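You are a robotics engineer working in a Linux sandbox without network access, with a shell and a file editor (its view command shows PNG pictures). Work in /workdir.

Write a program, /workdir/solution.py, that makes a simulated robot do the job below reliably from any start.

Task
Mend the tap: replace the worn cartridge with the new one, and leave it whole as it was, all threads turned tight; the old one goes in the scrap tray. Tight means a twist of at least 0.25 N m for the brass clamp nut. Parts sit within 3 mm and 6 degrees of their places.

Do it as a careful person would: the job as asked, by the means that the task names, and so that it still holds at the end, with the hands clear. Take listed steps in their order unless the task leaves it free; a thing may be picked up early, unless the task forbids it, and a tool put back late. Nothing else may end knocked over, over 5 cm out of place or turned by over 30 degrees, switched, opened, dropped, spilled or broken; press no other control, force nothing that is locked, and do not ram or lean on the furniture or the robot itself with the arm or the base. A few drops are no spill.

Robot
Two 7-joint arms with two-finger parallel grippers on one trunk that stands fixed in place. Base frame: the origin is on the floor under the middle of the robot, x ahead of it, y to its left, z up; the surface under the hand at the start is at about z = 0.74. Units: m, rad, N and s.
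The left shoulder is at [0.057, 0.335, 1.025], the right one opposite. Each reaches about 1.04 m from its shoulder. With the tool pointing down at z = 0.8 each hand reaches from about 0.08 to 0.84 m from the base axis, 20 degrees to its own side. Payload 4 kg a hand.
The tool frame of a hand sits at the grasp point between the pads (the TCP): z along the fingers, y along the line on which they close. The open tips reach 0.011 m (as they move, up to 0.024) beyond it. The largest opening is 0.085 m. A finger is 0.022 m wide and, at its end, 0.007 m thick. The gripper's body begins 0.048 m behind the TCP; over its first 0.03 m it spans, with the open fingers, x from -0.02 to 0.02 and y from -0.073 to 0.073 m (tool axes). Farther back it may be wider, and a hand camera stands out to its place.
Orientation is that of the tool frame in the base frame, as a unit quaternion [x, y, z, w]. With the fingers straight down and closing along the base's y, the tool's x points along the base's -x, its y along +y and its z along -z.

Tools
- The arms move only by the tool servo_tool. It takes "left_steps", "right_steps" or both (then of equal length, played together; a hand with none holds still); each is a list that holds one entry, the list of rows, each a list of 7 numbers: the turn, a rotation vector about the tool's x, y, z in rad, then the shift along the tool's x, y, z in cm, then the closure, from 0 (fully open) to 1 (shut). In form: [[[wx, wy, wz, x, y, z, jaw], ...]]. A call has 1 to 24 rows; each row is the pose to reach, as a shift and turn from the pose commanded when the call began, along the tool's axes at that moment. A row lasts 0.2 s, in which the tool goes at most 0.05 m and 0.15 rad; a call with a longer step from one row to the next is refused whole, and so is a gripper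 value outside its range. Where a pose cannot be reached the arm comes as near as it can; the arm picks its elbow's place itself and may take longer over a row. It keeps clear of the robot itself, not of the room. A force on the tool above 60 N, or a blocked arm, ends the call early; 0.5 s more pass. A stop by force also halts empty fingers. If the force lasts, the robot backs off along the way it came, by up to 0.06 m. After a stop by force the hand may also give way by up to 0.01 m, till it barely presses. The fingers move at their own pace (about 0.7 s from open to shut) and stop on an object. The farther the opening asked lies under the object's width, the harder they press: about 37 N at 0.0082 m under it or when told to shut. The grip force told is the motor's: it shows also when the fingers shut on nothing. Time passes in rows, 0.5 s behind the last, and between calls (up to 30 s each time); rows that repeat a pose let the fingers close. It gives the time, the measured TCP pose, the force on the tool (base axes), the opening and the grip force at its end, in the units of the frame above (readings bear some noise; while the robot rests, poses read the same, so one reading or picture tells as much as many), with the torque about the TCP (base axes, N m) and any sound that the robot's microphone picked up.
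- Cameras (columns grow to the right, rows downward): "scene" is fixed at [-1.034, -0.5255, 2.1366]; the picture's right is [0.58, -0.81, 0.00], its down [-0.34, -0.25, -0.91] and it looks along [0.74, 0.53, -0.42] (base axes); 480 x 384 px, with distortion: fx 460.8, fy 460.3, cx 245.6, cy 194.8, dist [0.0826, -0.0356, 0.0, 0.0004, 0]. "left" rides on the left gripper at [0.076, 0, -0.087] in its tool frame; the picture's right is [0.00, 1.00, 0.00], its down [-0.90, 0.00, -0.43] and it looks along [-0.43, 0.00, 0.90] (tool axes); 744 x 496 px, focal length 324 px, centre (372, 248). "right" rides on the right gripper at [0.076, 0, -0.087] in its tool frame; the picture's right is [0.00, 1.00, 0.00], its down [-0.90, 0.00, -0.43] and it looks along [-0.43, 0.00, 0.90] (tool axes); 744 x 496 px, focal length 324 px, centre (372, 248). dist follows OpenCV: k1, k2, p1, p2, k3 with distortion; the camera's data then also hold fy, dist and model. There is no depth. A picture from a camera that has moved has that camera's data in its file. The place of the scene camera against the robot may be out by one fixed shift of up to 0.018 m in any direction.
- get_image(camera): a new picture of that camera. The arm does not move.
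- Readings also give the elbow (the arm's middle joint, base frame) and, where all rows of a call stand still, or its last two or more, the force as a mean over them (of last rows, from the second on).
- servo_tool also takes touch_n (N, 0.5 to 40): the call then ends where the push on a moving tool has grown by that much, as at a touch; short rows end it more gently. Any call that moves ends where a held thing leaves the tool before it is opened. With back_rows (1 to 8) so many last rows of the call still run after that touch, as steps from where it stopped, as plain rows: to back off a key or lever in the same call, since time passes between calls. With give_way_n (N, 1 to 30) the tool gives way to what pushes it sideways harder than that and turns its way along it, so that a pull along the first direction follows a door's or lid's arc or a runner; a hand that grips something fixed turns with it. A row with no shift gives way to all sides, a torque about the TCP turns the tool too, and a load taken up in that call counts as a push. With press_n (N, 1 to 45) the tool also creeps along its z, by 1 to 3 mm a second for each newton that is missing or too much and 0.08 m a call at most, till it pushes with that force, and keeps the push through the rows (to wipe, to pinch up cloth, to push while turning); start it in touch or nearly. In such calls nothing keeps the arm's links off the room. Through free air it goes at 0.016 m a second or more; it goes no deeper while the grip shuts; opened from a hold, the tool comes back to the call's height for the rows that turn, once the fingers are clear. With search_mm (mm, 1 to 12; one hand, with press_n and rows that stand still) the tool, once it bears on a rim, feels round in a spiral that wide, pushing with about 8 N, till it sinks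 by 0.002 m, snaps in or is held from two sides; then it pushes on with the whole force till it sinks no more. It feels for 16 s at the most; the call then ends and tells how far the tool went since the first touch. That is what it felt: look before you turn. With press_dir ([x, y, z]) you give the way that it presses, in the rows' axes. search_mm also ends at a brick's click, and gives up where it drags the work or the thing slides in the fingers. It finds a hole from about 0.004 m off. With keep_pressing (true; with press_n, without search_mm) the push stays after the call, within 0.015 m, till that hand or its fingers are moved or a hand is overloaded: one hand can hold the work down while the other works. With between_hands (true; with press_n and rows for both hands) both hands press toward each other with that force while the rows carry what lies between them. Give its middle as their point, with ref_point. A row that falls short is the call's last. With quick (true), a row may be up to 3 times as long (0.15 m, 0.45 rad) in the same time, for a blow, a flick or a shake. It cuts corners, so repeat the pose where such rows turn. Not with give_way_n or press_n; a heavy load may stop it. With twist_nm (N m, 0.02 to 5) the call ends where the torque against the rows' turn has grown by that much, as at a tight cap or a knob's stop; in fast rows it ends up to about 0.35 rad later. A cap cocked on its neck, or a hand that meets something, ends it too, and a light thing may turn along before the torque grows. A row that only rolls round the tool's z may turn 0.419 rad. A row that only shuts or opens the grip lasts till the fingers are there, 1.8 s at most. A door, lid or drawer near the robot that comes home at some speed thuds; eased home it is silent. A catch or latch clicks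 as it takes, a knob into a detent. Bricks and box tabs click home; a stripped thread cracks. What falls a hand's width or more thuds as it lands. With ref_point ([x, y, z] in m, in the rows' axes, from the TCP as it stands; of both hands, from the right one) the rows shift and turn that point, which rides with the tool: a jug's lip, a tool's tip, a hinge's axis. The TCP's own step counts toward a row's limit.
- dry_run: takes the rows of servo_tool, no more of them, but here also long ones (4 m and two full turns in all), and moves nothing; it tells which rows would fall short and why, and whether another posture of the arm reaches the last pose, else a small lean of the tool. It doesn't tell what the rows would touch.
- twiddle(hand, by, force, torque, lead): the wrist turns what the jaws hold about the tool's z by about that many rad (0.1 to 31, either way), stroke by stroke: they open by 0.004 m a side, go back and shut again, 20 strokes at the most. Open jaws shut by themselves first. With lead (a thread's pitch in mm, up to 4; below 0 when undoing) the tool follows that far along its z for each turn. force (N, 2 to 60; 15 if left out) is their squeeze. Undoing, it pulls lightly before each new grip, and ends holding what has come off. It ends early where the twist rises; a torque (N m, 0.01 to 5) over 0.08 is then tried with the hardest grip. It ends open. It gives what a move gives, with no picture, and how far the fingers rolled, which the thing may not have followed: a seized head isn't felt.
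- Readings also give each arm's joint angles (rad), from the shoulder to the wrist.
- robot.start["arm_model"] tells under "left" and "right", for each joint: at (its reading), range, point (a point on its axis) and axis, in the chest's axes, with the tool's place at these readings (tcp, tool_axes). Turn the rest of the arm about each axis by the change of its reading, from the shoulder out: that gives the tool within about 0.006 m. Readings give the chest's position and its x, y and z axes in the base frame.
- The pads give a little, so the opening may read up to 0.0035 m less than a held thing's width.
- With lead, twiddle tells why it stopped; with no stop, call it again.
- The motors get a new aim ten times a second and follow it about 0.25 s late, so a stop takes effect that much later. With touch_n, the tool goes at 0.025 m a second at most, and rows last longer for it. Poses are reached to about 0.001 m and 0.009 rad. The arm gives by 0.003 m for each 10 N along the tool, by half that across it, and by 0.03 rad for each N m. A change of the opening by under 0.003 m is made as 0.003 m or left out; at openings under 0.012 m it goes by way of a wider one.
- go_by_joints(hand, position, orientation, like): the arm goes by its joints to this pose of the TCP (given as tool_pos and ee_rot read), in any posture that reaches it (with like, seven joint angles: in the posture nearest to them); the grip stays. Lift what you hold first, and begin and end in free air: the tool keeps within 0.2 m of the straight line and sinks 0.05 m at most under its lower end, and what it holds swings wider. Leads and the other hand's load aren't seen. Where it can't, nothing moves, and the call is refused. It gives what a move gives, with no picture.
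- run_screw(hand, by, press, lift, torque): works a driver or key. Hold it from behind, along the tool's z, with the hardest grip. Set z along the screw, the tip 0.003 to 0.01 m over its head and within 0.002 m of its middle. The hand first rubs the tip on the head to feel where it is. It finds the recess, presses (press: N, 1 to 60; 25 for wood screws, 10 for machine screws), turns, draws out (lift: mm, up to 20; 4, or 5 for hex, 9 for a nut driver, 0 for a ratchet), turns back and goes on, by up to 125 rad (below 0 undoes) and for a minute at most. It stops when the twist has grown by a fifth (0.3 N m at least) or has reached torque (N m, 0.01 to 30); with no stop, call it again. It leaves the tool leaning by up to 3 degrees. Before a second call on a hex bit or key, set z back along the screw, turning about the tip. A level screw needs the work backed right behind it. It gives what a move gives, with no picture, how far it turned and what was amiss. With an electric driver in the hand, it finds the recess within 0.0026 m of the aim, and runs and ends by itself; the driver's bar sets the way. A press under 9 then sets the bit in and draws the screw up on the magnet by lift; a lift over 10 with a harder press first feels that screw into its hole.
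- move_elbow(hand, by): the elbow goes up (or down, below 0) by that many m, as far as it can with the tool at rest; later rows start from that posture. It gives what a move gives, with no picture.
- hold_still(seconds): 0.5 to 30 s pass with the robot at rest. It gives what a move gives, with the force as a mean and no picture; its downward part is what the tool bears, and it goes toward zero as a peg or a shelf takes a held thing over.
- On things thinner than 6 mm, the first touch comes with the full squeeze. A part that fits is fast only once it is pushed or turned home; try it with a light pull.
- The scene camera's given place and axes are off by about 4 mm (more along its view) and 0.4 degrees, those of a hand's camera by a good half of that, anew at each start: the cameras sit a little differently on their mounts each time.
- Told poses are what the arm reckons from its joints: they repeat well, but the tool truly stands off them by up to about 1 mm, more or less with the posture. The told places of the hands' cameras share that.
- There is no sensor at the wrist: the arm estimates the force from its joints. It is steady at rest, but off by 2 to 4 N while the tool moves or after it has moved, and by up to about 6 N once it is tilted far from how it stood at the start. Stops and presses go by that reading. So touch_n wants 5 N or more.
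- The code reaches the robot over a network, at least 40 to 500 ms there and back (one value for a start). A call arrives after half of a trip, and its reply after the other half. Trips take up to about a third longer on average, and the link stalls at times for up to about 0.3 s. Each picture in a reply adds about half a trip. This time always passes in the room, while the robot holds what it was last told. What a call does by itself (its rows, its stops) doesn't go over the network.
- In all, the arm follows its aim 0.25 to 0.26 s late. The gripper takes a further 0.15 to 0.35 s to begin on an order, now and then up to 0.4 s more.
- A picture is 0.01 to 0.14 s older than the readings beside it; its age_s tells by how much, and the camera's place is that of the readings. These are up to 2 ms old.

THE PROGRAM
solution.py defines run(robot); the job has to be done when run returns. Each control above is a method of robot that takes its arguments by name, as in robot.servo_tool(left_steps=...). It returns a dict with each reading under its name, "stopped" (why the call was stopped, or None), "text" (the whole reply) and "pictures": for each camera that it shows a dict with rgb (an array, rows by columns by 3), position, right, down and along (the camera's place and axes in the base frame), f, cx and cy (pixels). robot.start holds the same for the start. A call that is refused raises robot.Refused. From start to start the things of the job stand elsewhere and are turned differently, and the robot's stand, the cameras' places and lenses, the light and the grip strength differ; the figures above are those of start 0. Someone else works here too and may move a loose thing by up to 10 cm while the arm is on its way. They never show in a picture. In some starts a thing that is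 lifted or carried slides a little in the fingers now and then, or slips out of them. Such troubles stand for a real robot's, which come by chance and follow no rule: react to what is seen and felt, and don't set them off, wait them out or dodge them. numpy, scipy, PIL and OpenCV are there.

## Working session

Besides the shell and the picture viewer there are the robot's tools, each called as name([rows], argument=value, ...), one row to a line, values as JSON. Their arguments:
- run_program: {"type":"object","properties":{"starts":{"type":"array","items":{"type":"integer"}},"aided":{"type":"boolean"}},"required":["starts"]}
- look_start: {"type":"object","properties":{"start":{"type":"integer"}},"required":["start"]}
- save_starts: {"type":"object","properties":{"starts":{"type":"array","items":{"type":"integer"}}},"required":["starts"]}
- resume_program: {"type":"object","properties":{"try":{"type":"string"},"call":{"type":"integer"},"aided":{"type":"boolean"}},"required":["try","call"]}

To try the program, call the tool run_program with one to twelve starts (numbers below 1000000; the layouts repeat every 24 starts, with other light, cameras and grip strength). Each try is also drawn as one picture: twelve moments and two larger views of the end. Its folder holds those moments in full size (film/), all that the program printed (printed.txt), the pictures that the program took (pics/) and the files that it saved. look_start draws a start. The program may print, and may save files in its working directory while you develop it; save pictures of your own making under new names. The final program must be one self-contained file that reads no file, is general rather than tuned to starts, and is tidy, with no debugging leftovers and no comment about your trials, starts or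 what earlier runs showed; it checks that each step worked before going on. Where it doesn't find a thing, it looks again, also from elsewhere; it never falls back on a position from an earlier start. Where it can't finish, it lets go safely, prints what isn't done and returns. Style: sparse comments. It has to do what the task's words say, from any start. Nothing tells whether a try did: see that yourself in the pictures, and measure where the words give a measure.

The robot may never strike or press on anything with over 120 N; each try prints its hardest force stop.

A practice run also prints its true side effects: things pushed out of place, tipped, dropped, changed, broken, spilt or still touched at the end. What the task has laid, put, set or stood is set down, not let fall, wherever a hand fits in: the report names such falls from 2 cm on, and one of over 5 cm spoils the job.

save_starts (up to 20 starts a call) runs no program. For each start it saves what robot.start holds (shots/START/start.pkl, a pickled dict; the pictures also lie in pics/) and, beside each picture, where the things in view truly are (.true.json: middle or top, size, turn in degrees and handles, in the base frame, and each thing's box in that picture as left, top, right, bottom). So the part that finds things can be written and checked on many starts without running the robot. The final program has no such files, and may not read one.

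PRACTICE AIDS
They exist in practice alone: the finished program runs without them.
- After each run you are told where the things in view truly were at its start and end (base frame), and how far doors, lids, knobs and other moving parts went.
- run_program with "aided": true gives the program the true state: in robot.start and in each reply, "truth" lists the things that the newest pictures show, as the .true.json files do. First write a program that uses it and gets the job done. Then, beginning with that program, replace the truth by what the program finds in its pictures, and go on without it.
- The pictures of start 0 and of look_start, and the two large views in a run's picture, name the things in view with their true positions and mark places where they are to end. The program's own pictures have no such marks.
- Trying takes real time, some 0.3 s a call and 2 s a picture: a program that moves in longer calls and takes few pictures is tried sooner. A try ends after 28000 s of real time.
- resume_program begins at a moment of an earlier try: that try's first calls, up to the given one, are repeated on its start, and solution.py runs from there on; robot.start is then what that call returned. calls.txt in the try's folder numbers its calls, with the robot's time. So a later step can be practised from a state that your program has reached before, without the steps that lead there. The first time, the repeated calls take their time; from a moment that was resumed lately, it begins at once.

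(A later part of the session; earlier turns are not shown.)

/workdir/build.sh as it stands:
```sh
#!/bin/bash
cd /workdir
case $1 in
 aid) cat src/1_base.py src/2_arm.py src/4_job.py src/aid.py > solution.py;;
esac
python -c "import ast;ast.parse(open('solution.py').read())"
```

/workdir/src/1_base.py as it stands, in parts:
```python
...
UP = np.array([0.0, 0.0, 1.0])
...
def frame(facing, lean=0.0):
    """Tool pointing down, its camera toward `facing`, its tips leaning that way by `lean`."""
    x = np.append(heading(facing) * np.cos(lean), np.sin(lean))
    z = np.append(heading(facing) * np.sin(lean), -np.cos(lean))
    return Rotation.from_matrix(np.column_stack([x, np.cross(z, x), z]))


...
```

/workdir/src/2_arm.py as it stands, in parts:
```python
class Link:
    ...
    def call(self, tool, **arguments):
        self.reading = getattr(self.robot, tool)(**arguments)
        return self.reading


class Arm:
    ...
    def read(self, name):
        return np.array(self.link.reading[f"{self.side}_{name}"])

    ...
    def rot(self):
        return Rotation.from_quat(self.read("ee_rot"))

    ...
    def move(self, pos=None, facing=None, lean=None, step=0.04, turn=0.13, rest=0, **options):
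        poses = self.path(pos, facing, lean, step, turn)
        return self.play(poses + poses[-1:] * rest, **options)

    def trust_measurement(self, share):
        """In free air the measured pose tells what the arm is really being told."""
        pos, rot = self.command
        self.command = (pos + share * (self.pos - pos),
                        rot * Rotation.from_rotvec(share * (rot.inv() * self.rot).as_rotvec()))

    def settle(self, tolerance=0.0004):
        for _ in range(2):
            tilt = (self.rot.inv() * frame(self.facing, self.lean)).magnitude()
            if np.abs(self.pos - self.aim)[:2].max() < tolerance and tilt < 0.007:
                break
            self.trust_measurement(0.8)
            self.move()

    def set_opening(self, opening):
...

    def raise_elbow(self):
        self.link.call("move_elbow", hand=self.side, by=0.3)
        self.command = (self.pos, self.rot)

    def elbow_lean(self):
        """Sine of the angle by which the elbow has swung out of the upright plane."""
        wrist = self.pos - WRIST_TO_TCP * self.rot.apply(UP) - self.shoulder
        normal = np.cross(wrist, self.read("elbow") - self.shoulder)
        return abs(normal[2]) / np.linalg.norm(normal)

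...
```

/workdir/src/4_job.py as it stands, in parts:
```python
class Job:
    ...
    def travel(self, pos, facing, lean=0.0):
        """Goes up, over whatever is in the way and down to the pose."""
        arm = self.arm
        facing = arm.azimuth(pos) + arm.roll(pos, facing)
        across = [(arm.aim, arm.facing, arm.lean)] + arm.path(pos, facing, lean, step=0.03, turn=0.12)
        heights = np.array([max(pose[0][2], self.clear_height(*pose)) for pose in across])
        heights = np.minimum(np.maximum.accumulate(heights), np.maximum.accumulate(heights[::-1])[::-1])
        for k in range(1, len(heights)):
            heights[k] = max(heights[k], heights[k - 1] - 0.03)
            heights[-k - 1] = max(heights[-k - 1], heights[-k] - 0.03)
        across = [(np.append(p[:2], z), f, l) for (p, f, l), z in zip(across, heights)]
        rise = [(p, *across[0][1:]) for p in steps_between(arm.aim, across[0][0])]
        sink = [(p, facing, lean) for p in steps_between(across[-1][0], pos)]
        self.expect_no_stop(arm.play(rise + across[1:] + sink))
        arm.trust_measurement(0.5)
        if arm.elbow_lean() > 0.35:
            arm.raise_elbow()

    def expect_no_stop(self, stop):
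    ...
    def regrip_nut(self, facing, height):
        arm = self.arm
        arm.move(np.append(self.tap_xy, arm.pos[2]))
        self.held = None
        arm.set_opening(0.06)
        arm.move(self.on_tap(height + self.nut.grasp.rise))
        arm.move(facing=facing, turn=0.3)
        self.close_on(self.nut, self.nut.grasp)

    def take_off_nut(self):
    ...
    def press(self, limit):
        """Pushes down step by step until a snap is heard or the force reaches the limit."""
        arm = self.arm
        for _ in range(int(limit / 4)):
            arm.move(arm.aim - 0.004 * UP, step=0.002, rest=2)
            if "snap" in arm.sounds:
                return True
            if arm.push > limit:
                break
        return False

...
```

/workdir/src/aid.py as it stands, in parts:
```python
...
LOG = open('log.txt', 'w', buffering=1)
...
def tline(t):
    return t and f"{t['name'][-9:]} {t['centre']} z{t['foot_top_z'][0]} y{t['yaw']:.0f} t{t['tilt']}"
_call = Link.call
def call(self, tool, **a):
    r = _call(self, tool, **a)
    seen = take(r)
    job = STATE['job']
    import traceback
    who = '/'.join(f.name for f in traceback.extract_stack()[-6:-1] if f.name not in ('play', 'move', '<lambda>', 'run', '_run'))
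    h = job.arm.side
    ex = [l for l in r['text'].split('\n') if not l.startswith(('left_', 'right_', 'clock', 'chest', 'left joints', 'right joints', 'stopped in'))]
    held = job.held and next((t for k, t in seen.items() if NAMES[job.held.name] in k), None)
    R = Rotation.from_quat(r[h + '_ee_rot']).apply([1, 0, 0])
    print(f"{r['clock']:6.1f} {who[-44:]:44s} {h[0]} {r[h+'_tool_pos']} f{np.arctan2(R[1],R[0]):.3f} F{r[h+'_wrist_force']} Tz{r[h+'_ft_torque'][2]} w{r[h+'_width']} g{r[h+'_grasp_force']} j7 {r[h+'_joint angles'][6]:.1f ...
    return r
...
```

```bash
cd /workdir; cut -c1-250 runs/027_start1/log.txt | sed 's/stopped in row//; s/(left hand): the force on the tool changed by as much as/TOUCH/'
```

```text
== find the tap
   4.6 <module>/look_around/travel                  l [0.5208, 0.2315, 1.1784] f0.816 F[1.1, 0.4, -0.8] Tz-0.03 w0.0851 g0.0 j7 -1.0 el0.22   
   6.6 <module>/look_around/travel                  l [0.5498, 0.2, 1.2004] f0.001 F[1.5, -1.3, -0.4] Tz0.14 w0.0851 g0.0 j7 -0.2 el0.10   
   pic p00 look_around None
  11.3 <module>/look_around/travel                  r [0.5039, -0.1599, 1.1752] f0.817 F[-1.3, -0.6, -0.6] Tz-0.22 w0.0851 g0.0 j7 0.6 el0.06   
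  13.3 <module>/look_around/travel                  r [0.5503, -0.2, 1.2005] f0.002 F[-0.5, 0.1, -0.5] Tz-0.17 w0.0851 g0.0 j7 -0.3 el0.07   
   pic p01 look_around None
cartridge [0.434, 0.189, 0.777] z0.74 y77 t0
me shroud [0.645, 0.2, 0.87] z0.85 y-90 t0
tap lever [0.606, 0.2, 0.908] z0.89 y-90 t0
ld button [0.645, 0.2, 0.92] z0.914 y-90 t0
crap tray [0.518, -0.04, 0.754] z0.74 y-171 t0
  16.1 look_around/use/withdraw/travel              r [0.3795, -0.4201, 1.1602] f-0.006 F[-1.9, -0.5, -0.7] Tz-0.19 w0.0851 g0.1 j7 0.3 el0.02   
  19.6 <module>/look_around/travel                  l [0.6443, 0.2002, 0.9553] f-1.503 F[-0.2, -0.3, -0.1] Tz0.03 w0.0851 g0.0 j7 1.4 el0.19   
   pic p02 look_around None
  24.4 <module>/look_around/travel                  l [0.645, 0.2003, 0.9552] f0.904 F[1.3, -0.7, 0.3] Tz-0.04 w0.0851 g0.1 j7 -0.8 el0.55   
  25.9 <module>/look_around/travel                  l [0.6452, 0.2001, 0.9549] f1.506 F[-0.4, 0.2, 0.1] Tz0.02 w0.0851 g0.1 j7 -1.3 el0.63   
  27.9 <module>/look_around/travel/raise_elbow      l [0.6455, 0.2, 0.9553] f1.503 F[-0.8, 0.3, 0.2] Tz0.11 w0.0851 g0.2 j7 -1.6 el0.24  ['left hand out of reach, approached as far as the arm can: row 1'] 
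   pic p03 look_around None
  31.2 <module>/look_around/travel                  l [0.645, 0.2012, 0.9554] f-0.004 F[0.8, -0.1, 0.5] Tz0.12 w0.0851 g0.0 j7 -0.2 el0.01   
   pic p04 look_around None
== take off the lever
  32.7 grip_on_tap/over/over_tap/travel             l [0.6445, 0.1995, 0.9512] f-0.002 F[0.9, 0.2, 0.8] Tz0.22 w0.0643 g0.0 j7 -0.2 el0.01   
  33.5 over/over_tap/settle                         l [0.6454, 0.2003, 0.951] f0.008 F[1.3, 0.7, 0.8] Tz0.16 w0.0643 g0.1 j7 -0.2 el0.01   
  34.3 over/over_tap/settle                         l [0.6443, 0.2008, 0.9517] f-0.004 F[0.0, 0.4, -0.7] Tz0.16 w0.0643 g0.0 j7 -0.2 el0.01   
   pic p05 over over
  36.5 take_off/grip_on_tap/lower_to                l [0.6443, 0.2003, 0.9161] f-0.004 F[-0.9, 0.0, -1.0] Tz0.18 w0.0643 g0.0 j7 -0.2 el0.01   
  37.9 close/close_on/set_opening                   l [0.6444, 0.2005, 0.9164] f-0.004 F[-1.1, 0.2, -0.5] Tz0.17 w0.044 g38.8 j7 -0.2 el0.01   
   pic p06 close gripped
  39.4 take_off/draw_out                            l [0.6445, 0.2009, 0.9427] f-0.002 F[0.6, 0.1, -2.1] Tz0.17 w0.044 g38.2 j7 -0.2 el0.01  ['heard: pop'] tap lever [0.606, 0.2, 0.934] z0.916 y-90 t0
  42.0 take_off/park/set_down/travel                l [0.6391, 0.3499, 0.7835] f-0.004 F[0.3, 0.2, 0.0] Tz0.06 w0.044 g38.8 j7 0.1 el0.01   tap lever [0.601, 0.35, 0.775] z0.757 y-90 t0
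  43.8 park/set_down/lower_to                       l [0.6403, 0.3497, 0.7664] f-0.004 F[-0.3, 0.0, -0.5] Tz0.06 w0.044 g38.7 j7 0.1 el0.00  2 TOUCH w  tap lever [0.602, 0.35, 0.758] z0
  45.0 park/set_down/set_opening                    l [0.6403, 0.3497, 0.7664] f-0.004 F[0.3, -0.1, -0.8] Tz0.07 w0.064 g0.1 j7 0.1 el0.00   
  46.2 park/set_down/lift                           l [0.6401, 0.3499, 0.8102] f-0.004 F[0.0, -0.5, -0.9] Tz0.04 w0.064 g0.0 j7 0.1 el0.00   
== take off the shroud
  48.4 touch_top/over/over_tap/travel               l [0.6451, 0.2003, 0.9387] f0.004 F[2.0, 0.0, -0.3] Tz0.05 w0.0301 g0.1 j7 -0.2 el0.01   
   pic p07 over over
  50.6 take_off_shroud/touch_top/lower_to           l [0.6452, 0.1995, 0.9126] f0.004 F[-0.5, 0.6, 1.1] Tz0.13 w0.0301 g0.4 j7 -0.2 el0.01  2 TOUCH w  
  51.4 take_off_shroud/lift                         l [0.6453, 0.1994, 0.9222] f0.004 F[0.7, -0.3, -0.2] Tz0.06 w0.0301 g0.1 j7 -0.2 el0.01   
  52.9 grip_on_tap/over/over_tap/travel             l [0.6455, 0.1999, 0.9301] f-0.006 F[1.8, -0.3, -0.6] Tz0.02 w0.076 g0.1 j7 -0.2 el0.00   
  53.7 over/over_tap/settle                         l [0.6453, 0.1997, 0.9288] f0.004 F[1.9, -0.7, 0.5] Tz0.05 w0.076 g0.1 j7 -0.2 el0.01   
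   pic p08 over over
  56.4 take_off/grip_on_tap/lower_to                l [0.6448, 0.1996, 0.8804] f0.004 F[0.1, -0.4, 0.9] Tz0.12 w0.076 g0.1 j7 -0.2 el0.00   
  57.6 close/close_on/set_opening                   l [0.6451, 0.2001, 0.8821] f0.004 F[-0.3, 1.1, 0.9] Tz0.1 w0.0541 g38.7 j7 -0.2 el0.01   
   pic p09 close gripped
  60.1 take_off_shroud/take_off/draw_out            l [0.6452, 0.1994, 0.948] f0.004 F[0.1, -0.1, -0.9] Tz-0.03 w0.0541 g38.6 j7 -0.2 el0.01  ['heard: pop'] me shroud [0.645, 0.199, 0.936] z0.916 y-90 t0
  62.7 take_off/park/set_down/travel                l [0.5203, 0.0999, 0.7893] f0.002 F[0.8, -0.5, -0.3] Tz0.09 w0.0541 g39.2 j7 -0.4 el0.00   me shroud [0.521, 0.099, 0.778] z0.757 y-90 t0
  64.3 park/set_down/lower_to                       l [0.5204, 0.0993, 0.7719] f0.002 F[0.8, -0.2, 0.4] Tz0.19 w0.0541 g39.1 j7 -0.4 el0.01  2 TOUCH w  me shroud [0.521, 0.099, 0.76] z0
  65.5 park/set_down/set_opening                    l [0.5204, 0.0994, 0.7718] f0.002 F[0.9, -0.4, 0.2] Tz0.19 w0.076 g0.0 j7 -0.4 el0.01   
  66.8 park/set_down/lift                           l [0.5196, 0.0999, 0.8151] f0.002 F[0.6, -1.2, -0.6] Tz-0.01 w0.076 g0.0 j7 -0.4 el0.01   
== take off the nut
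  70.3 grip_on_tap/over/over_tap/travel             l [0.6455, 0.2, 0.933] f-1.602 F[-0.2, -0.6, -0.7] Tz0.13 w0.068 g0.0 j7 1.2 el0.28   
  71.1 over/over_tap/settle                         l [0.6446, 0.1989, 0.9315] f-1.599 F[0.9, 0.5, 0.0] Tz0.17 w0.068 g0.0 j7 1.2 el0.27   
  71.9 over/over_tap/settle                         l [0.6449, 0.2005, 0.9329] f-1.596 F[0.0, -0.1, 0.0] Tz0.11 w0.068 g0.0 j7 1.2 el0.27   
   pic p10 over over
  74.7 take_off_nut/grip_on_tap/lower_to            l [0.6447, 0.2002, 0.8806] f-1.599 F[1.2, -1.8, 1.3] Tz0.14 w0.068 g0.0 j7 1.2 el0.28   
  76.1 close/close_on/set_opening                   l [0.6452, 0.2003, 0.8811] f-1.599 F[3.3, -1.4, 1.0] Tz0.23 w0.0483 g38.6 j7 1.2 el0.28   
  80.7 <module>/take_off_nut/turn_nut               l [0.6448, 0.2003, 0.8816] f1.150 F[-0.4, -0.3, -10.4] Tz0.1 w0.0483 g38.4 j7 -1.2 el0.19   clamp nut [0.645, 0.2, 0.871] z0.857 y67 t0
  81.5 take_off_nut/regrip_nut                      l [0.6448, 0.2003, 0.8816] f1.150 F[-2.5, 0.1, -5.3] Tz0.11 w0.0483 g38.3 j7 -1.2 el0.19   clamp nut [0.645, 0.2, 0.871] z0.857 y67 t0
  82.7 take_off_nut/regrip_nut/set_opening          l [0.6449, 0.2002, 0.8819] f1.150 F[1.3, 0.1, 0.1] Tz0.1 w0.0605 g0.0 j7 -1.2 el0.19   
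  83.5 take_off_nut/regrip_nut                      l [0.6448, 0.2003, 0.8815] f1.150 F[1.3, 0.2, 0.1] Tz0.1 w0.0605 g0.1 j7 -1.2 el0.19   
  86.4 take_off_nut/regrip_nut                      l [0.6452, 0.2004, 0.8816] f-1.602 F[-0.1, 1.0, -0.3] Tz0.05 w0.0605 g0.1 j7 0.9 el0.71   
  87.8 close/close_on/set_opening                   l [0.6455, 0.2002, 0.8818] f-1.600 F[4.3, -1.1, -0.1] Tz0.1 w0.0483 g38.7 j7 0.9 el0.71   
  92.4 <module>/take_off_nut/turn_nut               l [0.6448, 0.1997, 0.8825] f1.148 F[0.7, -0.4, -9.0] Tz0.05 w0.0483 g39.2 j7 -1.6 el0.30   clamp nut [0.645, 0.2, 0.872] z0.857 y-135 t0
  93.2 take_off_nut/regrip_nut                      l [0.6448, 0.1997, 0.8825] f1.148 F[0.9, -1.1, -4.6] Tz0.13 w0.0483 g38.5 j7 -1.6 el0.31   clamp nut [0.645, 0.2, 0.872] z0.857 y-135 t0
  94.3 take_off_nut/regrip_nut/set_opening          l [0.6447, 0.2002, 0.8825] f1.150 F[0.2, 0.5, -1.2] Tz0.08 w0.0605 g0.1 j7 -1.6 el0.30   
  95.1 take_off_nut/regrip_nut                      l [0.6447, 0.2, 0.8825] f1.150 F[0.2, 0.5, -1.2] Tz0.08 w0.0605 g0.1 j7 -1.6 el0.30   
  98.4 take_off_nut/regrip_nut                      l [0.6446, 0.2006, 0.8821] f-1.602 F[0.9, -0.5, 0.4] Tz0.0 w0.0605 g0.0 j7 0.8 el0.89   
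  99.8 close/close_on/set_opening                   l [0.6456, 0.2005, 0.8825] f-1.600 F[3.4, -1.1, -0.2] Tz0.06 w0.0483 g39.0 j7 0.8 el0.89   
 104.4 <module>/take_off_nut/turn_nut               l [0.6451, 0.1991, 0.8834] f1.150 F[1.5, -2.5, -7.0] Tz0.09 w0.0483 g38.4 j7 -1.8 el0.63   clamp nut [0.645, 0.2, 0.872] z0.858 y23 t0
 105.2 take_off_nut/regrip_nut                      l [0.6451, 0.1991, 0.8835] f1.150 F[1.3, -2.5, -3.0] Tz0.14 w0.0483 g39.3 j7 -1.8 el0.63   clamp nut [0.645, 0.2, 0.872] z0.858 y23 t0
 106.8 take_off_nut/regrip_nut/set_opening          l [0.6452, 0.1992, 0.8836] f1.150 F[0.2, -0.9, -0.3] Tz0.13 w0.0605 g0.2 j7 -1.8 el0.63   
 107.9 take_off_nut/regrip_nut                      l [0.6442, 0.2, 0.8832] f1.150 F[0.9, 0.8, 0.0] Tz0.17 w0.0605 g0.1 j7 -1.8 el0.63   
 111.2 take_off_nut/regrip_nut                      l [0.6444, 0.2001, 0.883] f-1.602 F[0.4, 0.8, -1.2] Tz0.13 w0.0605 g0.1 j7 0.8 el0.89   
 112.4 close/close_on/set_opening                   l [0.6457, 0.2002, 0.8834] f-1.602 F[3.4, 0.4, 0.8] Tz0.12 w0.0483 g39.3 j7 0.8 el0.89   
 117.0 <module>/take_off_nut/turn_nut               l [0.6449, 0.1993, 0.8839] f1.152 F[2.4, -1.2, -8.0] Tz0.04 w0.0483 g38.3 j7 -1.8 el0.64   clamp nut [0.645, 0.2, 0.873] z0.858 y-179 t0
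 117.8 take_off_nut/regrip_nut                      l [0.6449, 0.1993, 0.8839] f1.152 F[1.1, -1.1, -2.2] Tz0.12 w0.0483 g38.8 j7 -1.8 el0.64   clamp nut [0.645, 0.2, 0.873] z0.858 y-180 t0
 119.0 take_off_nut/regrip_nut/set_opening          l [0.6444, 0.2003, 0.884] f1.150 F[1.3, 2.0, 0.0] Tz0.08 w0.0605 g0.1 j7 -1.8 el0.64   
 119.8 take_off_nut/regrip_nut                      l [0.6445, 0.2003, 0.884] f1.150 F[1.3, 2.0, -0.1] Tz0.09 w0.0605 g0.0 j7 -1.8 el0.64   
 123.1 take_off_nut/regrip_nut                      l [0.6442, 0.2004, 0.8838] f-1.605 F[0.1, -0.1, -0.4] Tz-0.07 w0.0605 g0.1 j7 0.8 el0.90   
 124.5 close/close_on/set_opening                   l [0.6456, 0.2004, 0.8843] f-1.602 F[3.0, -1.5, 0.3] Tz-0.06 w0.0483 g39.3 j7 0.8 el0.90   
 129.1 <module>/take_off_nut/turn_nut               l [0.6452, 0.1995, 0.8848] f1.150 F[2.9, -1.3, -7.5] Tz0.08 w0.0483 g38.6 j7 -1.8 el0.67   clamp nut [0.645, 0.2, 0.874] z0.859 y-22 t0
 129.8 take_off_nut/regrip_nut                      l [0.6452, 0.1995, 0.8848] f1.150 F[2.0, -1.2, -4.3] Tz0.15 w0.0483 g39.0 j7 -1.8 el0.68   clamp nut [0.645, 0.2, 0.874] z0.859 y-22 t0
 131.4 take_off_nut/regrip_nut/set_opening          l [0.6452, 0.1995, 0.885] f1.150 F[0.8, 0.5, 0.1] Tz0.12 w0.0605 g0.1 j7 -1.8 el0.68   
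 132.2 take_off_nut/regrip_nut                      l [0.6447, 0.2001, 0.8841] f1.150 F[1.7, 0.4, -0.1] Tz0.13 w0.0605 g0.0 j7 -1.8 el0.68   
 135.6 take_off_nut/regrip_nut                      l [0.6447, 0.2001, 0.8838] f-1.605 F[0.6, 0.2, 0.2] Tz0.1 w0.0605 g0.1 j7 0.8 el0.91   
 136.9 close/close_on/set_opening                   l [0.6455, 0.1999, 0.8851] f-1.599 F[3.4, -0.1, -0.4] Tz0.1 w0.0483 g38.5 j7 0.8 el0.91   
 141.5 <module>/take_off_nut/turn_nut               l [0.6453, 0.2, 0.8856] f1.152 F[3.6, -1.2, -4.2] Tz0.03 w0.0483 g38.7 j7 -1.8 el0.70   clamp nut [0.645, 0.2, 0.874] z0.86 y136 t0
 142.3 take_off_nut/regrip_nut                      l [0.6453, 0.2, 0.8856] f1.152 F[3.1, -1.2, -2.9] Tz0.06 w0.0483 g38.6 j7 -1.8 el0.70   clamp nut [0.645, 0.2, 0.874] z0.86 y136 t0
 143.9 take_off_nut/regrip_nut/set_opening          l [0.6454, 0.1998, 0.8857] f1.153 F[0.7, 0.5, 0.0] Tz0.08 w0.0605 g0.0 j7 -1.8 el0.70   
 144.9 take_off_nut/regrip_nut                      l [0.6449, 0.2005, 0.8844] f1.155 F[0.3, 0.0, 0.1] Tz0.15 w0.0605 g0.1 j7 -1.8 el0.70   
 148.1 take_off_nut/regrip_nut                      l [0.6441, 0.2007, 0.8847] f-1.605 F[0.4, -0.3, 0.0] Tz0.18 w0.0605 g0.0 j7 0.8 el0.91   
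 149.5 close/close_on/set_opening                   l [0.6456, 0.2003, 0.8848] f-1.602 F[3.2, 0.0, -0.3] Tz0.14 w0.0483 g38.7 j7 0.8 el0.91   
 154.1 <module>/take_off_nut/turn_nut               l [0.6449, 0.2, 0.8894] f1.152 F[1.3, -0.2, 0.4] Tz0.12 w0.0483 g38.7 j7 -1.8 el0.72   clamp nut [0.645, 0.201, 0.879] z0.864 y-66 t0
 155.1 take_off_nut/lift                            l [0.6447, 0.2003, 0.8925] f1.148 F[1.8, 0.7, -0.7] Tz0.05 w0.0483 g38.5 j7 -1.8 el0.71   clamp nut [0.645, 0.201, 0.882] z0.867 y-66 t0
 157.1 take_off_nut/draw_out                        l [0.645, 0.2001, 0.941] f1.150 F[0.4, -0.6, -1.9] Tz-0.05 w0.0483 g38.8 j7 -1.8 el0.70   clamp nut [0.645, 0.201, 0.931] z0.916 y-66 t0
 159.7 take_off_nut/park/set_down/travel            l [0.479, 0.2798, 0.7841] f-0.002 F[0.6, -0.4, -0.4] Tz0.08 w0.0483 g38.8 j7 -1.1 el0.80   clamp nut [0.479, 0.28, 0.773] z0.759 y-132 t0
 162.3 ake_off_nut/park/set_down/travel/raise_elbow l [0.479, 0.28, 0.784] f0.000 F[1.6, -0.9, -0.8] Tz0.07 w0.0483 g38.8 j7 -0.4 el0.21  ['left hand out of reach, approached as far as the arm can: row 1'] clamp nut [0.48, 0.28, 0.774] z0.759 y-132 t
 164.1 park/set_down/lower_to                       l [0.4806, 0.2799, 0.7649] f-0.000 F[-0.2, -0.8, 1.8] Tz-0.03 w0.0483 g39.0 j7 -0.4 el0.20  2 TOUCH w  clamp nut [0.482, 0.28, 0.755]
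 165.5 park/set_down/set_opening                    l [0.4806, 0.2799, 0.7649] f-0.000 F[0.2, -0.9, 0.8] Tz-0.03 w0.0685 g0.0 j7 -0.4 el0.20   
 166.5 park/set_down/lift                           l [0.4796, 0.2802, 0.8042] f0.000 F[0.3, -0.9, -0.1] Tz-0.02 w0.0685 g0.1 j7 -0.4 el0.21   
== take off the ring
 168.7 grip_on_tap/over/over_tap/travel             l [0.6449, 0.201, 0.9382] f0.000 F[0.4, -0.4, -0.3] Tz-0.05 w0.0451 g0.0 j7 -0.4 el0.26   
 169.5 over/over_tap/settle                         l [0.6455, 0.2001, 0.9369] f0.000 F[0.7, 0.1, 0.6] Tz-0.02 w0.0451 g0.1 j7 -0.4 el0.26   
 170.3 over/over_tap/settle                         l [0.6447, 0.1997, 0.937] f0.000 F[0.5, 0.1, 0.8] Tz-0.06 w0.0451 g0.1 j7 -0.4 el0.26   
   pic p11 over over
 172.9 take_off/grip_on_tap/lower_to                l [0.6448, 0.2, 0.8905] f0.000 F[0.3, -1.3, 1.6] Tz0.24 w0.0451 g0.0 j7 -0.4 el0.28   
 174.0 close/close_on/set_opening                   l [0.6448, 0.2, 0.8907] f0.000 F[0.3, -1.4, 1.4] Tz0.25 w0.0371 g0.1 j7 -0.4 el0.28   
 175.9 close/close_on/set_opening                   l [0.6449, 0.2, 0.8912] f0.000 F[-0.1, -1.6, 2.4] Tz0.25 w0.0352 g38.3 j7 -0.4 el0.27   
   pic p12 close gripped
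 178.0 take_off/draw_out                            l [0.6443, 0.2, 0.9374] f0.000 F[-0.3, -0.1, -1.5] Tz0.02 w0.0352 g38.2 j7 -0.4 el0.27   rust ring [0.645, 0.2, 0.919] z0.917 y-90 t0
 180.6 take_off/park/set_down/travel                l [0.6195, 0.0689, 0.7797] f0.000 F[0.5, 1.3, -0.5] Tz-0.09 w0.0352 g38.2 j7 -0.6 el0.29   rust ring [0.62, 0.069, 0.762] z0.759 y-90 t0
 182.3 park/set_down/lower_to                       l [0.62, 0.0696, 0.7624] f0.000 F[0.4, 0.5, 1.4] Tz0.03 w0.0352 g38.5 j7 -0.6 el0.28  2 TOUCH w  rust ring [0.62, 0.069, 0.744] z0.74
 183.5 park/set_down/set_opening                    l [0.6194, 0.0704, 0.7624] f0.000 F[0.9, -0.1, 1.4] Tz0.05 w0.0451 g0.0 j7 -0.6 el0.28   
 184.5 park/set_down/lift                           l [0.6195, 0.0702, 0.7921] f0.000 F[0.8, 0.7, -0.7] Tz0.18 w0.0451 g0.0 j7 -0.6 el0.28   
== scrap the worn cartridge
 187.0 grip_on_tap/over/over_tap/travel             l [0.6452, 0.2006, 0.9376] f-0.000 F[0.3, -0.4, -0.9] Tz-0.16 w0.0419 g0.1 j7 -0.4 el0.27   
 187.8 over/over_tap/settle                         l [0.6448, 0.2007, 0.9371] f0.002 F[-0.7, -0.2, -1.4] Tz-0.13 w0.0419 g0.1 j7 -0.4 el0.27   
 188.6 over/over_tap/settle                         l [0.645, 0.1995, 0.9371] f0.002 F[0.5, 0.7, -0.8] Tz-0.12 w0.0419 g0.1 j7 -0.4 el0.27   
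   pic p13 over over
 191.0 scrap_worn/grip_on_tap/lower_to              l [0.6453, 0.1998, 0.8952] f-0.000 F[1.0, -0.2, 0.7] Tz0.09 w0.0419 g0.1 j7 -0.4 el0.27   
 192.4 close/close_on/set_opening                   l [0.6452, 0.2, 0.8953] f0.002 F[1.0, 0.1, 1.1] Tz0.16 w0.0227 g38.5 j7 -0.4 el0.27   
   pic p14 close gripped
 194.3 scrap_worn/draw_out                          l [0.6455, 0.1996, 0.935] f0.002 F[0.4, 0.6, -0.7] Tz0.16 w0.0227 g38.8 j7 -0.4 el0.26   cartridge [0.645, 0.199, 0.91] z0.874 y-90 t0
 197.1 scrap_worn/set_down/travel                   l [0.5177, -0.0405, 0.8219] f-0.693 F[0.1, -0.5, -0.7] Tz0.0 w0.0227 g38.7 j7 -0.3 el0.37   cartridge [0.518, -0.04, 0.797] z0.761 y-130 t0
 198.6 scrap_worn/set_down/travel/raise_elbow       l [0.5177, -0.0399, 0.8222] f-0.692 F[0.7, 0.0, -1.1] Tz-0.04 w0.0227 g38.4 j7 -0.1 el0.12  ['left hand out of reach, approached as far as the arm can: row 1'] cartridge [0.518, -0.04, 0.798] z0.761
 200.4 scrap_worn/set_down/lower_to                 l [0.5187, -0.0403, 0.8052] f-0.685 F[1.2, -1.4, 0.6] Tz-0.04 w0.0227 g39.0 j7 -0.1 el0.13  2 TOUCH w  cartridge [0.519, -0.04, 0.781
 201.6 scrap_worn/set_down/set_opening              l [0.5187, -0.0404, 0.8052] f-0.685 F[1.3, -1.6, 0.1] Tz-0.04 w0.0424 g0.2 j7 -0.1 el0.13   
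 202.8 scrap_worn/set_down/lift                     l [0.518, -0.0396, 0.8516] f-0.685 F[0.0, -1.2, -2.3] Tz-0.03 w0.0424 g0.1 j7 -0.1 el0.13   
== fit the new cartridge
 205.2 fit_cartridge/fetch/pick/travel              l [0.434, 0.1891, 0.8505] f-0.231 F[1.2, -1.0, -0.5] Tz-0.01 w0.0323 g0.0 j7 -0.2 el0.04   
   pic p15 refine new cartridge
   refine [0.434 0.189] cartridge [0.434, 0.189, 0.777] z0.74 y77 t0
 206.1 fit_cartridge/fetch/pick                     l [0.4342, 0.1887, 0.8502] f-0.233 F[1.0, -1.1, -0.8] Tz-0.04 w0.0323 g0.2 j7 -0.2 el0.03   
 207.9 fetch/pick/lower_to                          l [0.434, 0.1896, 0.8209] f-0.224 F[-0.1, -0.8, 0.1] Tz0.03 w0.0323 g0.2 j7 -0.2 el0.04   
 209.1 close/close_on/set_opening                   l [0.4342, 0.1893, 0.8211] f-0.224 F[-0.3, -1.2, -0.6] Tz0.0 w0.0091 g38.9 j7 -0.2 el0.03   
   pic p16 close gripped
 210.2 fetch/pick/lift                              l [0.4343, 0.189, 0.8458] f-0.224 F[0.3, 0.8, -1.7] Tz0.04 w0.0091 g38.6 j7 -0.2 el0.03   cartridge [0.435, 0.189, 0.802] z0.765 y77 t0
 212.4 slide_on/over/over_tap/travel                l [0.6458, 0.2003, 0.9535] f0.002 F[-0.5, 0.1, -0.2] Tz0.09 w0.0091 g39.0 j7 -0.2 el0.00   cartridge [0.645, 0.2, 0.909] z0.873 y90 t0
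 213.2 over/over_tap/settle                         l [0.6453, 0.2001, 0.9532] f0.002 F[-0.6, 0.6, 0.0] Tz0.06 w0.0091 g38.3 j7 -0.2 el0.00   cartridge [0.645, 0.2, 0.909] z0.873 y90 t0
   pic p17 over over
 215.2 fit_cartridge/slide_on/lower_to              l [0.6455, 0.1997, 0.9346] f0.002 F[0.9, -1.3, -1.7] Tz-0.01 w0.0091 g39.0 j7 -0.2 el0.00  2 TOUCH w  cartridge [0.646, 0.2, 0.891] z
 216.8 fit_cartridge/press                          l [0.6455, 0.1997, 0.9346] f-0.000 F[-1.4, -0.7, 4.4] Tz-0.02 w0.0091 g38.8 j7 -0.2 el0.00   cartridge [0.646, 0.2, 0.891] z0.854 y90 t0
 218.4 fit_cartridge/press                          l [0.6455, 0.1997, 0.9346] f-0.000 F[-2.7, -0.3, 10.0] Tz-0.03 w0.0088 g38.8 j7 -0.2 el0.00   cartridge [0.646, 0.2, 0.891] z0.854 y90 t0
 220.0 fit_cartridge/press                          l [0.6454, 0.1999, 0.931] f0.002 F[-2.7, -0.4, 10.7] Tz-0.01 w0.0088 g38.7 j7 -0.2 el0.00   cartridge [0.646, 0.199, 0.887] z0.85 y90 t0
 221.6 fit_cartridge/press                          l [0.6454, 0.1998, 0.9309] f-0.000 F[-4.1, -0.2, 15.9] Tz-0.01 w0.0088 g38.9 j7 -0.2 el0.00   cartridge [0.646, 0.199, 0.887] z0.85 y90 t0
 223.2 fit_cartridge/press                          l [0.6455, 0.1995, 0.9277] f-0.000 F[-4.1, -0.2, 16.2] Tz0.0 w0.0088 g37.9 j7 -0.2 el0.00   cartridge [0.646, 0.199, 0.884] z0.847 y90 t0
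 224.8 fit_cartridge/press                          l [0.6457, 0.1995, 0.9234] f-0.000 F[-3.4, 0.5, 16.4] Tz0.03 w0.0088 g39.1 j7 -0.2 el0.00   cartridge [0.646, 0.199, 0.879] z0.843 y90 t0
!! Could not fit the new cartridge: the cartridge did not go home
 227.4 _run_module_as_main/_run_code/<module>       l [0.6457, 0.1995, 0.9233] f-0.000 F[-3.2, 0.4, 16.2] Tz0.02 w0.0088 g39.2 j7 -0.2 el0.00   cartridge [0.646, 0.199, 0.879] z0.843 y90 t0
   pic p18 run None
cartridge [0.646, 0.199, 0.879] z0.843 y90 t0
me shroud [0.521, 0.099, 0.76] z0.74 y-90 t0
tap lever [0.602, 0.35, 0.758] z0.74 y-90 t0
ld button [0.641, 0.35, 0.77] z0.764 y-90 t0
crap tray [0.518, -0.04, 0.754] z0.74 y-171 t0
p leaflet [0.834, 0.407, 0.873] z0.74 y-78 t0
clamp nut [0.482, 0.28, 0.754] z0.74 y-132 t0
cartridge [0.519, -0.04, 0.781] z0.744 y-129 t0
rust ring [0.62, 0.07, 0.742] z0.74 y-90 t0
```

```bash
cd /workdir; python - <<'EOF'
import re
s=open('src/2_arm.py').read()
s=s.replace('''    def settle(self, tolerance=0.0004):
        for _ in range(2):
            tilt = (self.rot.inv() * frame(self.facing, self.lean)).magnitude()
            if np.abs(self.pos - self.aim)[:2].max() < tolerance and tilt < 0.007:
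                break
            self.trust_measurement(0.8)
            self.move()
''','''    def settle(self):
        for _ in range(2):
            tilt = (self.rot.inv() * frame(self.facing, self.lean)).magnitude()
            if np.linalg.norm((self.pos - self.aim)[:2]) < 0.0009 and tilt < 0.01:
                break
            self.trust_measurement(0.5)
            self.move()
''')
s=s.replace('''    def raise_elbow(self):
        self.link.call("move_elbow", hand=self.side, by=0.3)
        self.command = (self.pos, self.rot)
''','''    def keep_elbow_up(self):
        if self.elbow_lean() > 0.33:
            self.link.call("move_elbow", hand=self.side, by=0.3)
            self.trust_measurement(0.5)
''')
open('src/2_arm.py','w').write(s)
s=open('src/4_job.py').read()
s=s.replace('''        arm.trust_measurement(0.5)
        if arm.elbow_lean() > 0.35:
            arm.raise_elbow()
''','''        arm.trust_measurement(0.3)
        arm.keep_elbow_up()
''')
s=s.replace('''        arm.move(facing=facing, turn=0.3)
        self.close_on''','''        arm.move(facing=facing, turn=0.3)
        arm.keep_elbow_up()
        self.close_on''')
s=s.replace('''        for _ in range(int(limit / 4)):
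            arm.move(arm.aim - 0.004 * UP, step=0.002, rest=2)''','''        for _ in range(14):
            arm.move(arm.aim - 0.004 * UP, step=0.002, rest=2)''')
open('src/4_job.py','w').write(s)
s=open('src/aid.py').read()
s=s.replace('''    print(f"{r['clock']:6.1f} {who[-44:]:44s} {h[0]} {r[h+'_tool_pos']} f{np.arctan2(R[1],R[0]):.3f} F{r[h+'_wrist_force']} Tz{r[h+'_ft_torque'][2]} w{r[h+'_width']} g{r[h+'_grasp_force']} j7 {r[h+'_joint angles'][6]:.1f} el{job.arm.elbow_lean():.2f}", (r['stopped'] or '')[:75], ex or '', tline(held) or '', file=LOG)''',
'''    stop = (r['stopped'] or '').split('): ')[-1][:30].replace('the force on the tool changed ', 'TOUCH')
    ex = [l[:40] for l in ex if tool != 'move_elbow' or 'reach' not in l]
    P = ' '.join(f'{v*1000:.1f}' for v in r[h+'_tool_pos']); F = ' '.join(f'{v:.0f}' for v in r[h+'_wrist_force'])
    print(f"{r['clock']:.0f} {who[-24:]} {h[0]} {P} f{np.arctan2(R[1],R[0]):.3f} F {F} T{r[h+'_ft_torque'][2]} w{r[h+'_width']*1000:.1f} g{r[h+'_grasp_force']:.0f} e{job.arm.elbow_lean():.1f}", stop, *ex, tline(held) or '', file=LOG)''')
s=s.replace('''f"{t['name'][-9:]} {t['centre']} z{t['foot_top_z'][0]} y{t['yaw']:.0f} t{t['tilt']}"''','''f"|{t['name'][-6:]} {t['centre'][0]*1000:.0f} {t['centre'][1]*1000:.0f} z{t['foot_top_z'][0]*1000:.0f} y{t['yaw']:.0f} t{t['tilt']}"''')
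open('src/aid.py','w').write(s)
EOF
./build.sh aid
```

```text
(no output)
```

run_program(starts=[0,1,2], aided=true)

```text
start 0: the program ran to its end; ended at 445 s after 274 calls; force stops 0; side effects: none; picture: runs/028_start0/film.png
truly, at the start (base frame, m): new cartridge middle [0.798, 0.062, 0.777], turned 96.0 degrees; chrome shroud middle [0.645, 0.15, 0.87], turned -90.0 degrees; tap lever middle [0.606, 0.15, 0.908], turned -90.0 degrees; hot and cold button middle [0.645, 0.15, 0.92], turned -90.0 degrees; scrap tray top [0.548, -0.07, 0.744], turned -124.0 degrees; scrap tray middle [0.548, -0.07, 0.754], turned -124.0 degrees
truly, at the end (base frame, m): chrome shroud middle [0.645, 0.15, 0.87], turned -91.0 degrees; tap lever middle [0.606, 0.149, 0.908], turned -89.0 degrees; hot and cold button middle [0.645, 0.15, 0.92], turned -89.0 degrees; worn cartridge middle [0.549, -0.071, 0.781], turned -128.0 degrees; scrap tray top [0.548, -0.07, 0.744], turned -124.0 degrees
Could not fit the nut: the nut has been moved
done

start 1: the program ran to its end; ended at 432 s after 261 calls; force stops 0; side effects: none; picture: runs/028_start1/film.png
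truly, at the start (base frame, m): new cartridge middle [0.434, 0.189, 0.777], turned 77.0 degrees; chrome shroud middle [0.645, 0.2, 0.87], turned -90.0 degrees; tap lever middle [0.606, 0.2, 0.908], turned -90.0 degrees; hot and cold button middle [0.645, 0.2, 0.92], turned -90.0 degrees; scrap tray top [0.518, -0.04, 0.744], turned -171.0 degrees; scrap tray middle [0.518, -0.04, 0.754], turned -171.0 degrees
truly, at the end (base frame, m): chrome shroud middle [0.645, 0.2, 0.87], turned -90.0 degrees; tap lever middle [0.606, 0.2, 0.908], turned -90.0 degrees; hot and cold button middle [0.645, 0.2, 0.92], turned -90.0 degrees; worn cartridge middle [0.518, -0.04, 0.781], turned -129.0 degrees; scrap tray top [0.518, -0.04, 0.744], turned -171.0 degrees
done

start 2: the program ran to its end; ended at 442 s after 263 calls; force stops 0; side effects: none; picture: runs/028_start2/film.png
truly, at the start (base frame, m): new cartridge middle [0.48, -0.125, 0.777], turned 8.0 degrees; chrome shroud middle [0.555, -0.1, 0.87], turned 90.0 degrees; tap lever middle [0.594, -0.1, 0.908], turned 90.0 degrees; hot and cold button middle [0.555, -0.1, 0.92], turned 90.0 degrees; scrap tray top [0.49, 0.088, 0.744], turned 122.0 degrees; tap leaflet middle [0.334, -0.265, 0.873], turned 91.0 degrees; scrap tray middle [0.49, 0.088, 0.754], turned 122.0 degrees
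truly, at the end (base frame, m): new cartridge middle [0.556, -0.1, 0.87], turned 90.0 degrees; chrome shroud middle [0.555, -0.1, 0.87], turned 39.0 degrees; tap lever middle [0.594, -0.1, 0.908], turned 89.0 degrees; hot and cold button middle [0.555, -0.1, 0.92], turned 89.0 degrees; worn cartridge middle [0.489, 0.089, 0.781], turned 134.0 degrees; scrap tray top [0.49, 0.088, 0.744], turned 122.0 degrees; tap leaflet middle [0.334, -0.265, 0.873], turned 91.0 degrees
done
```

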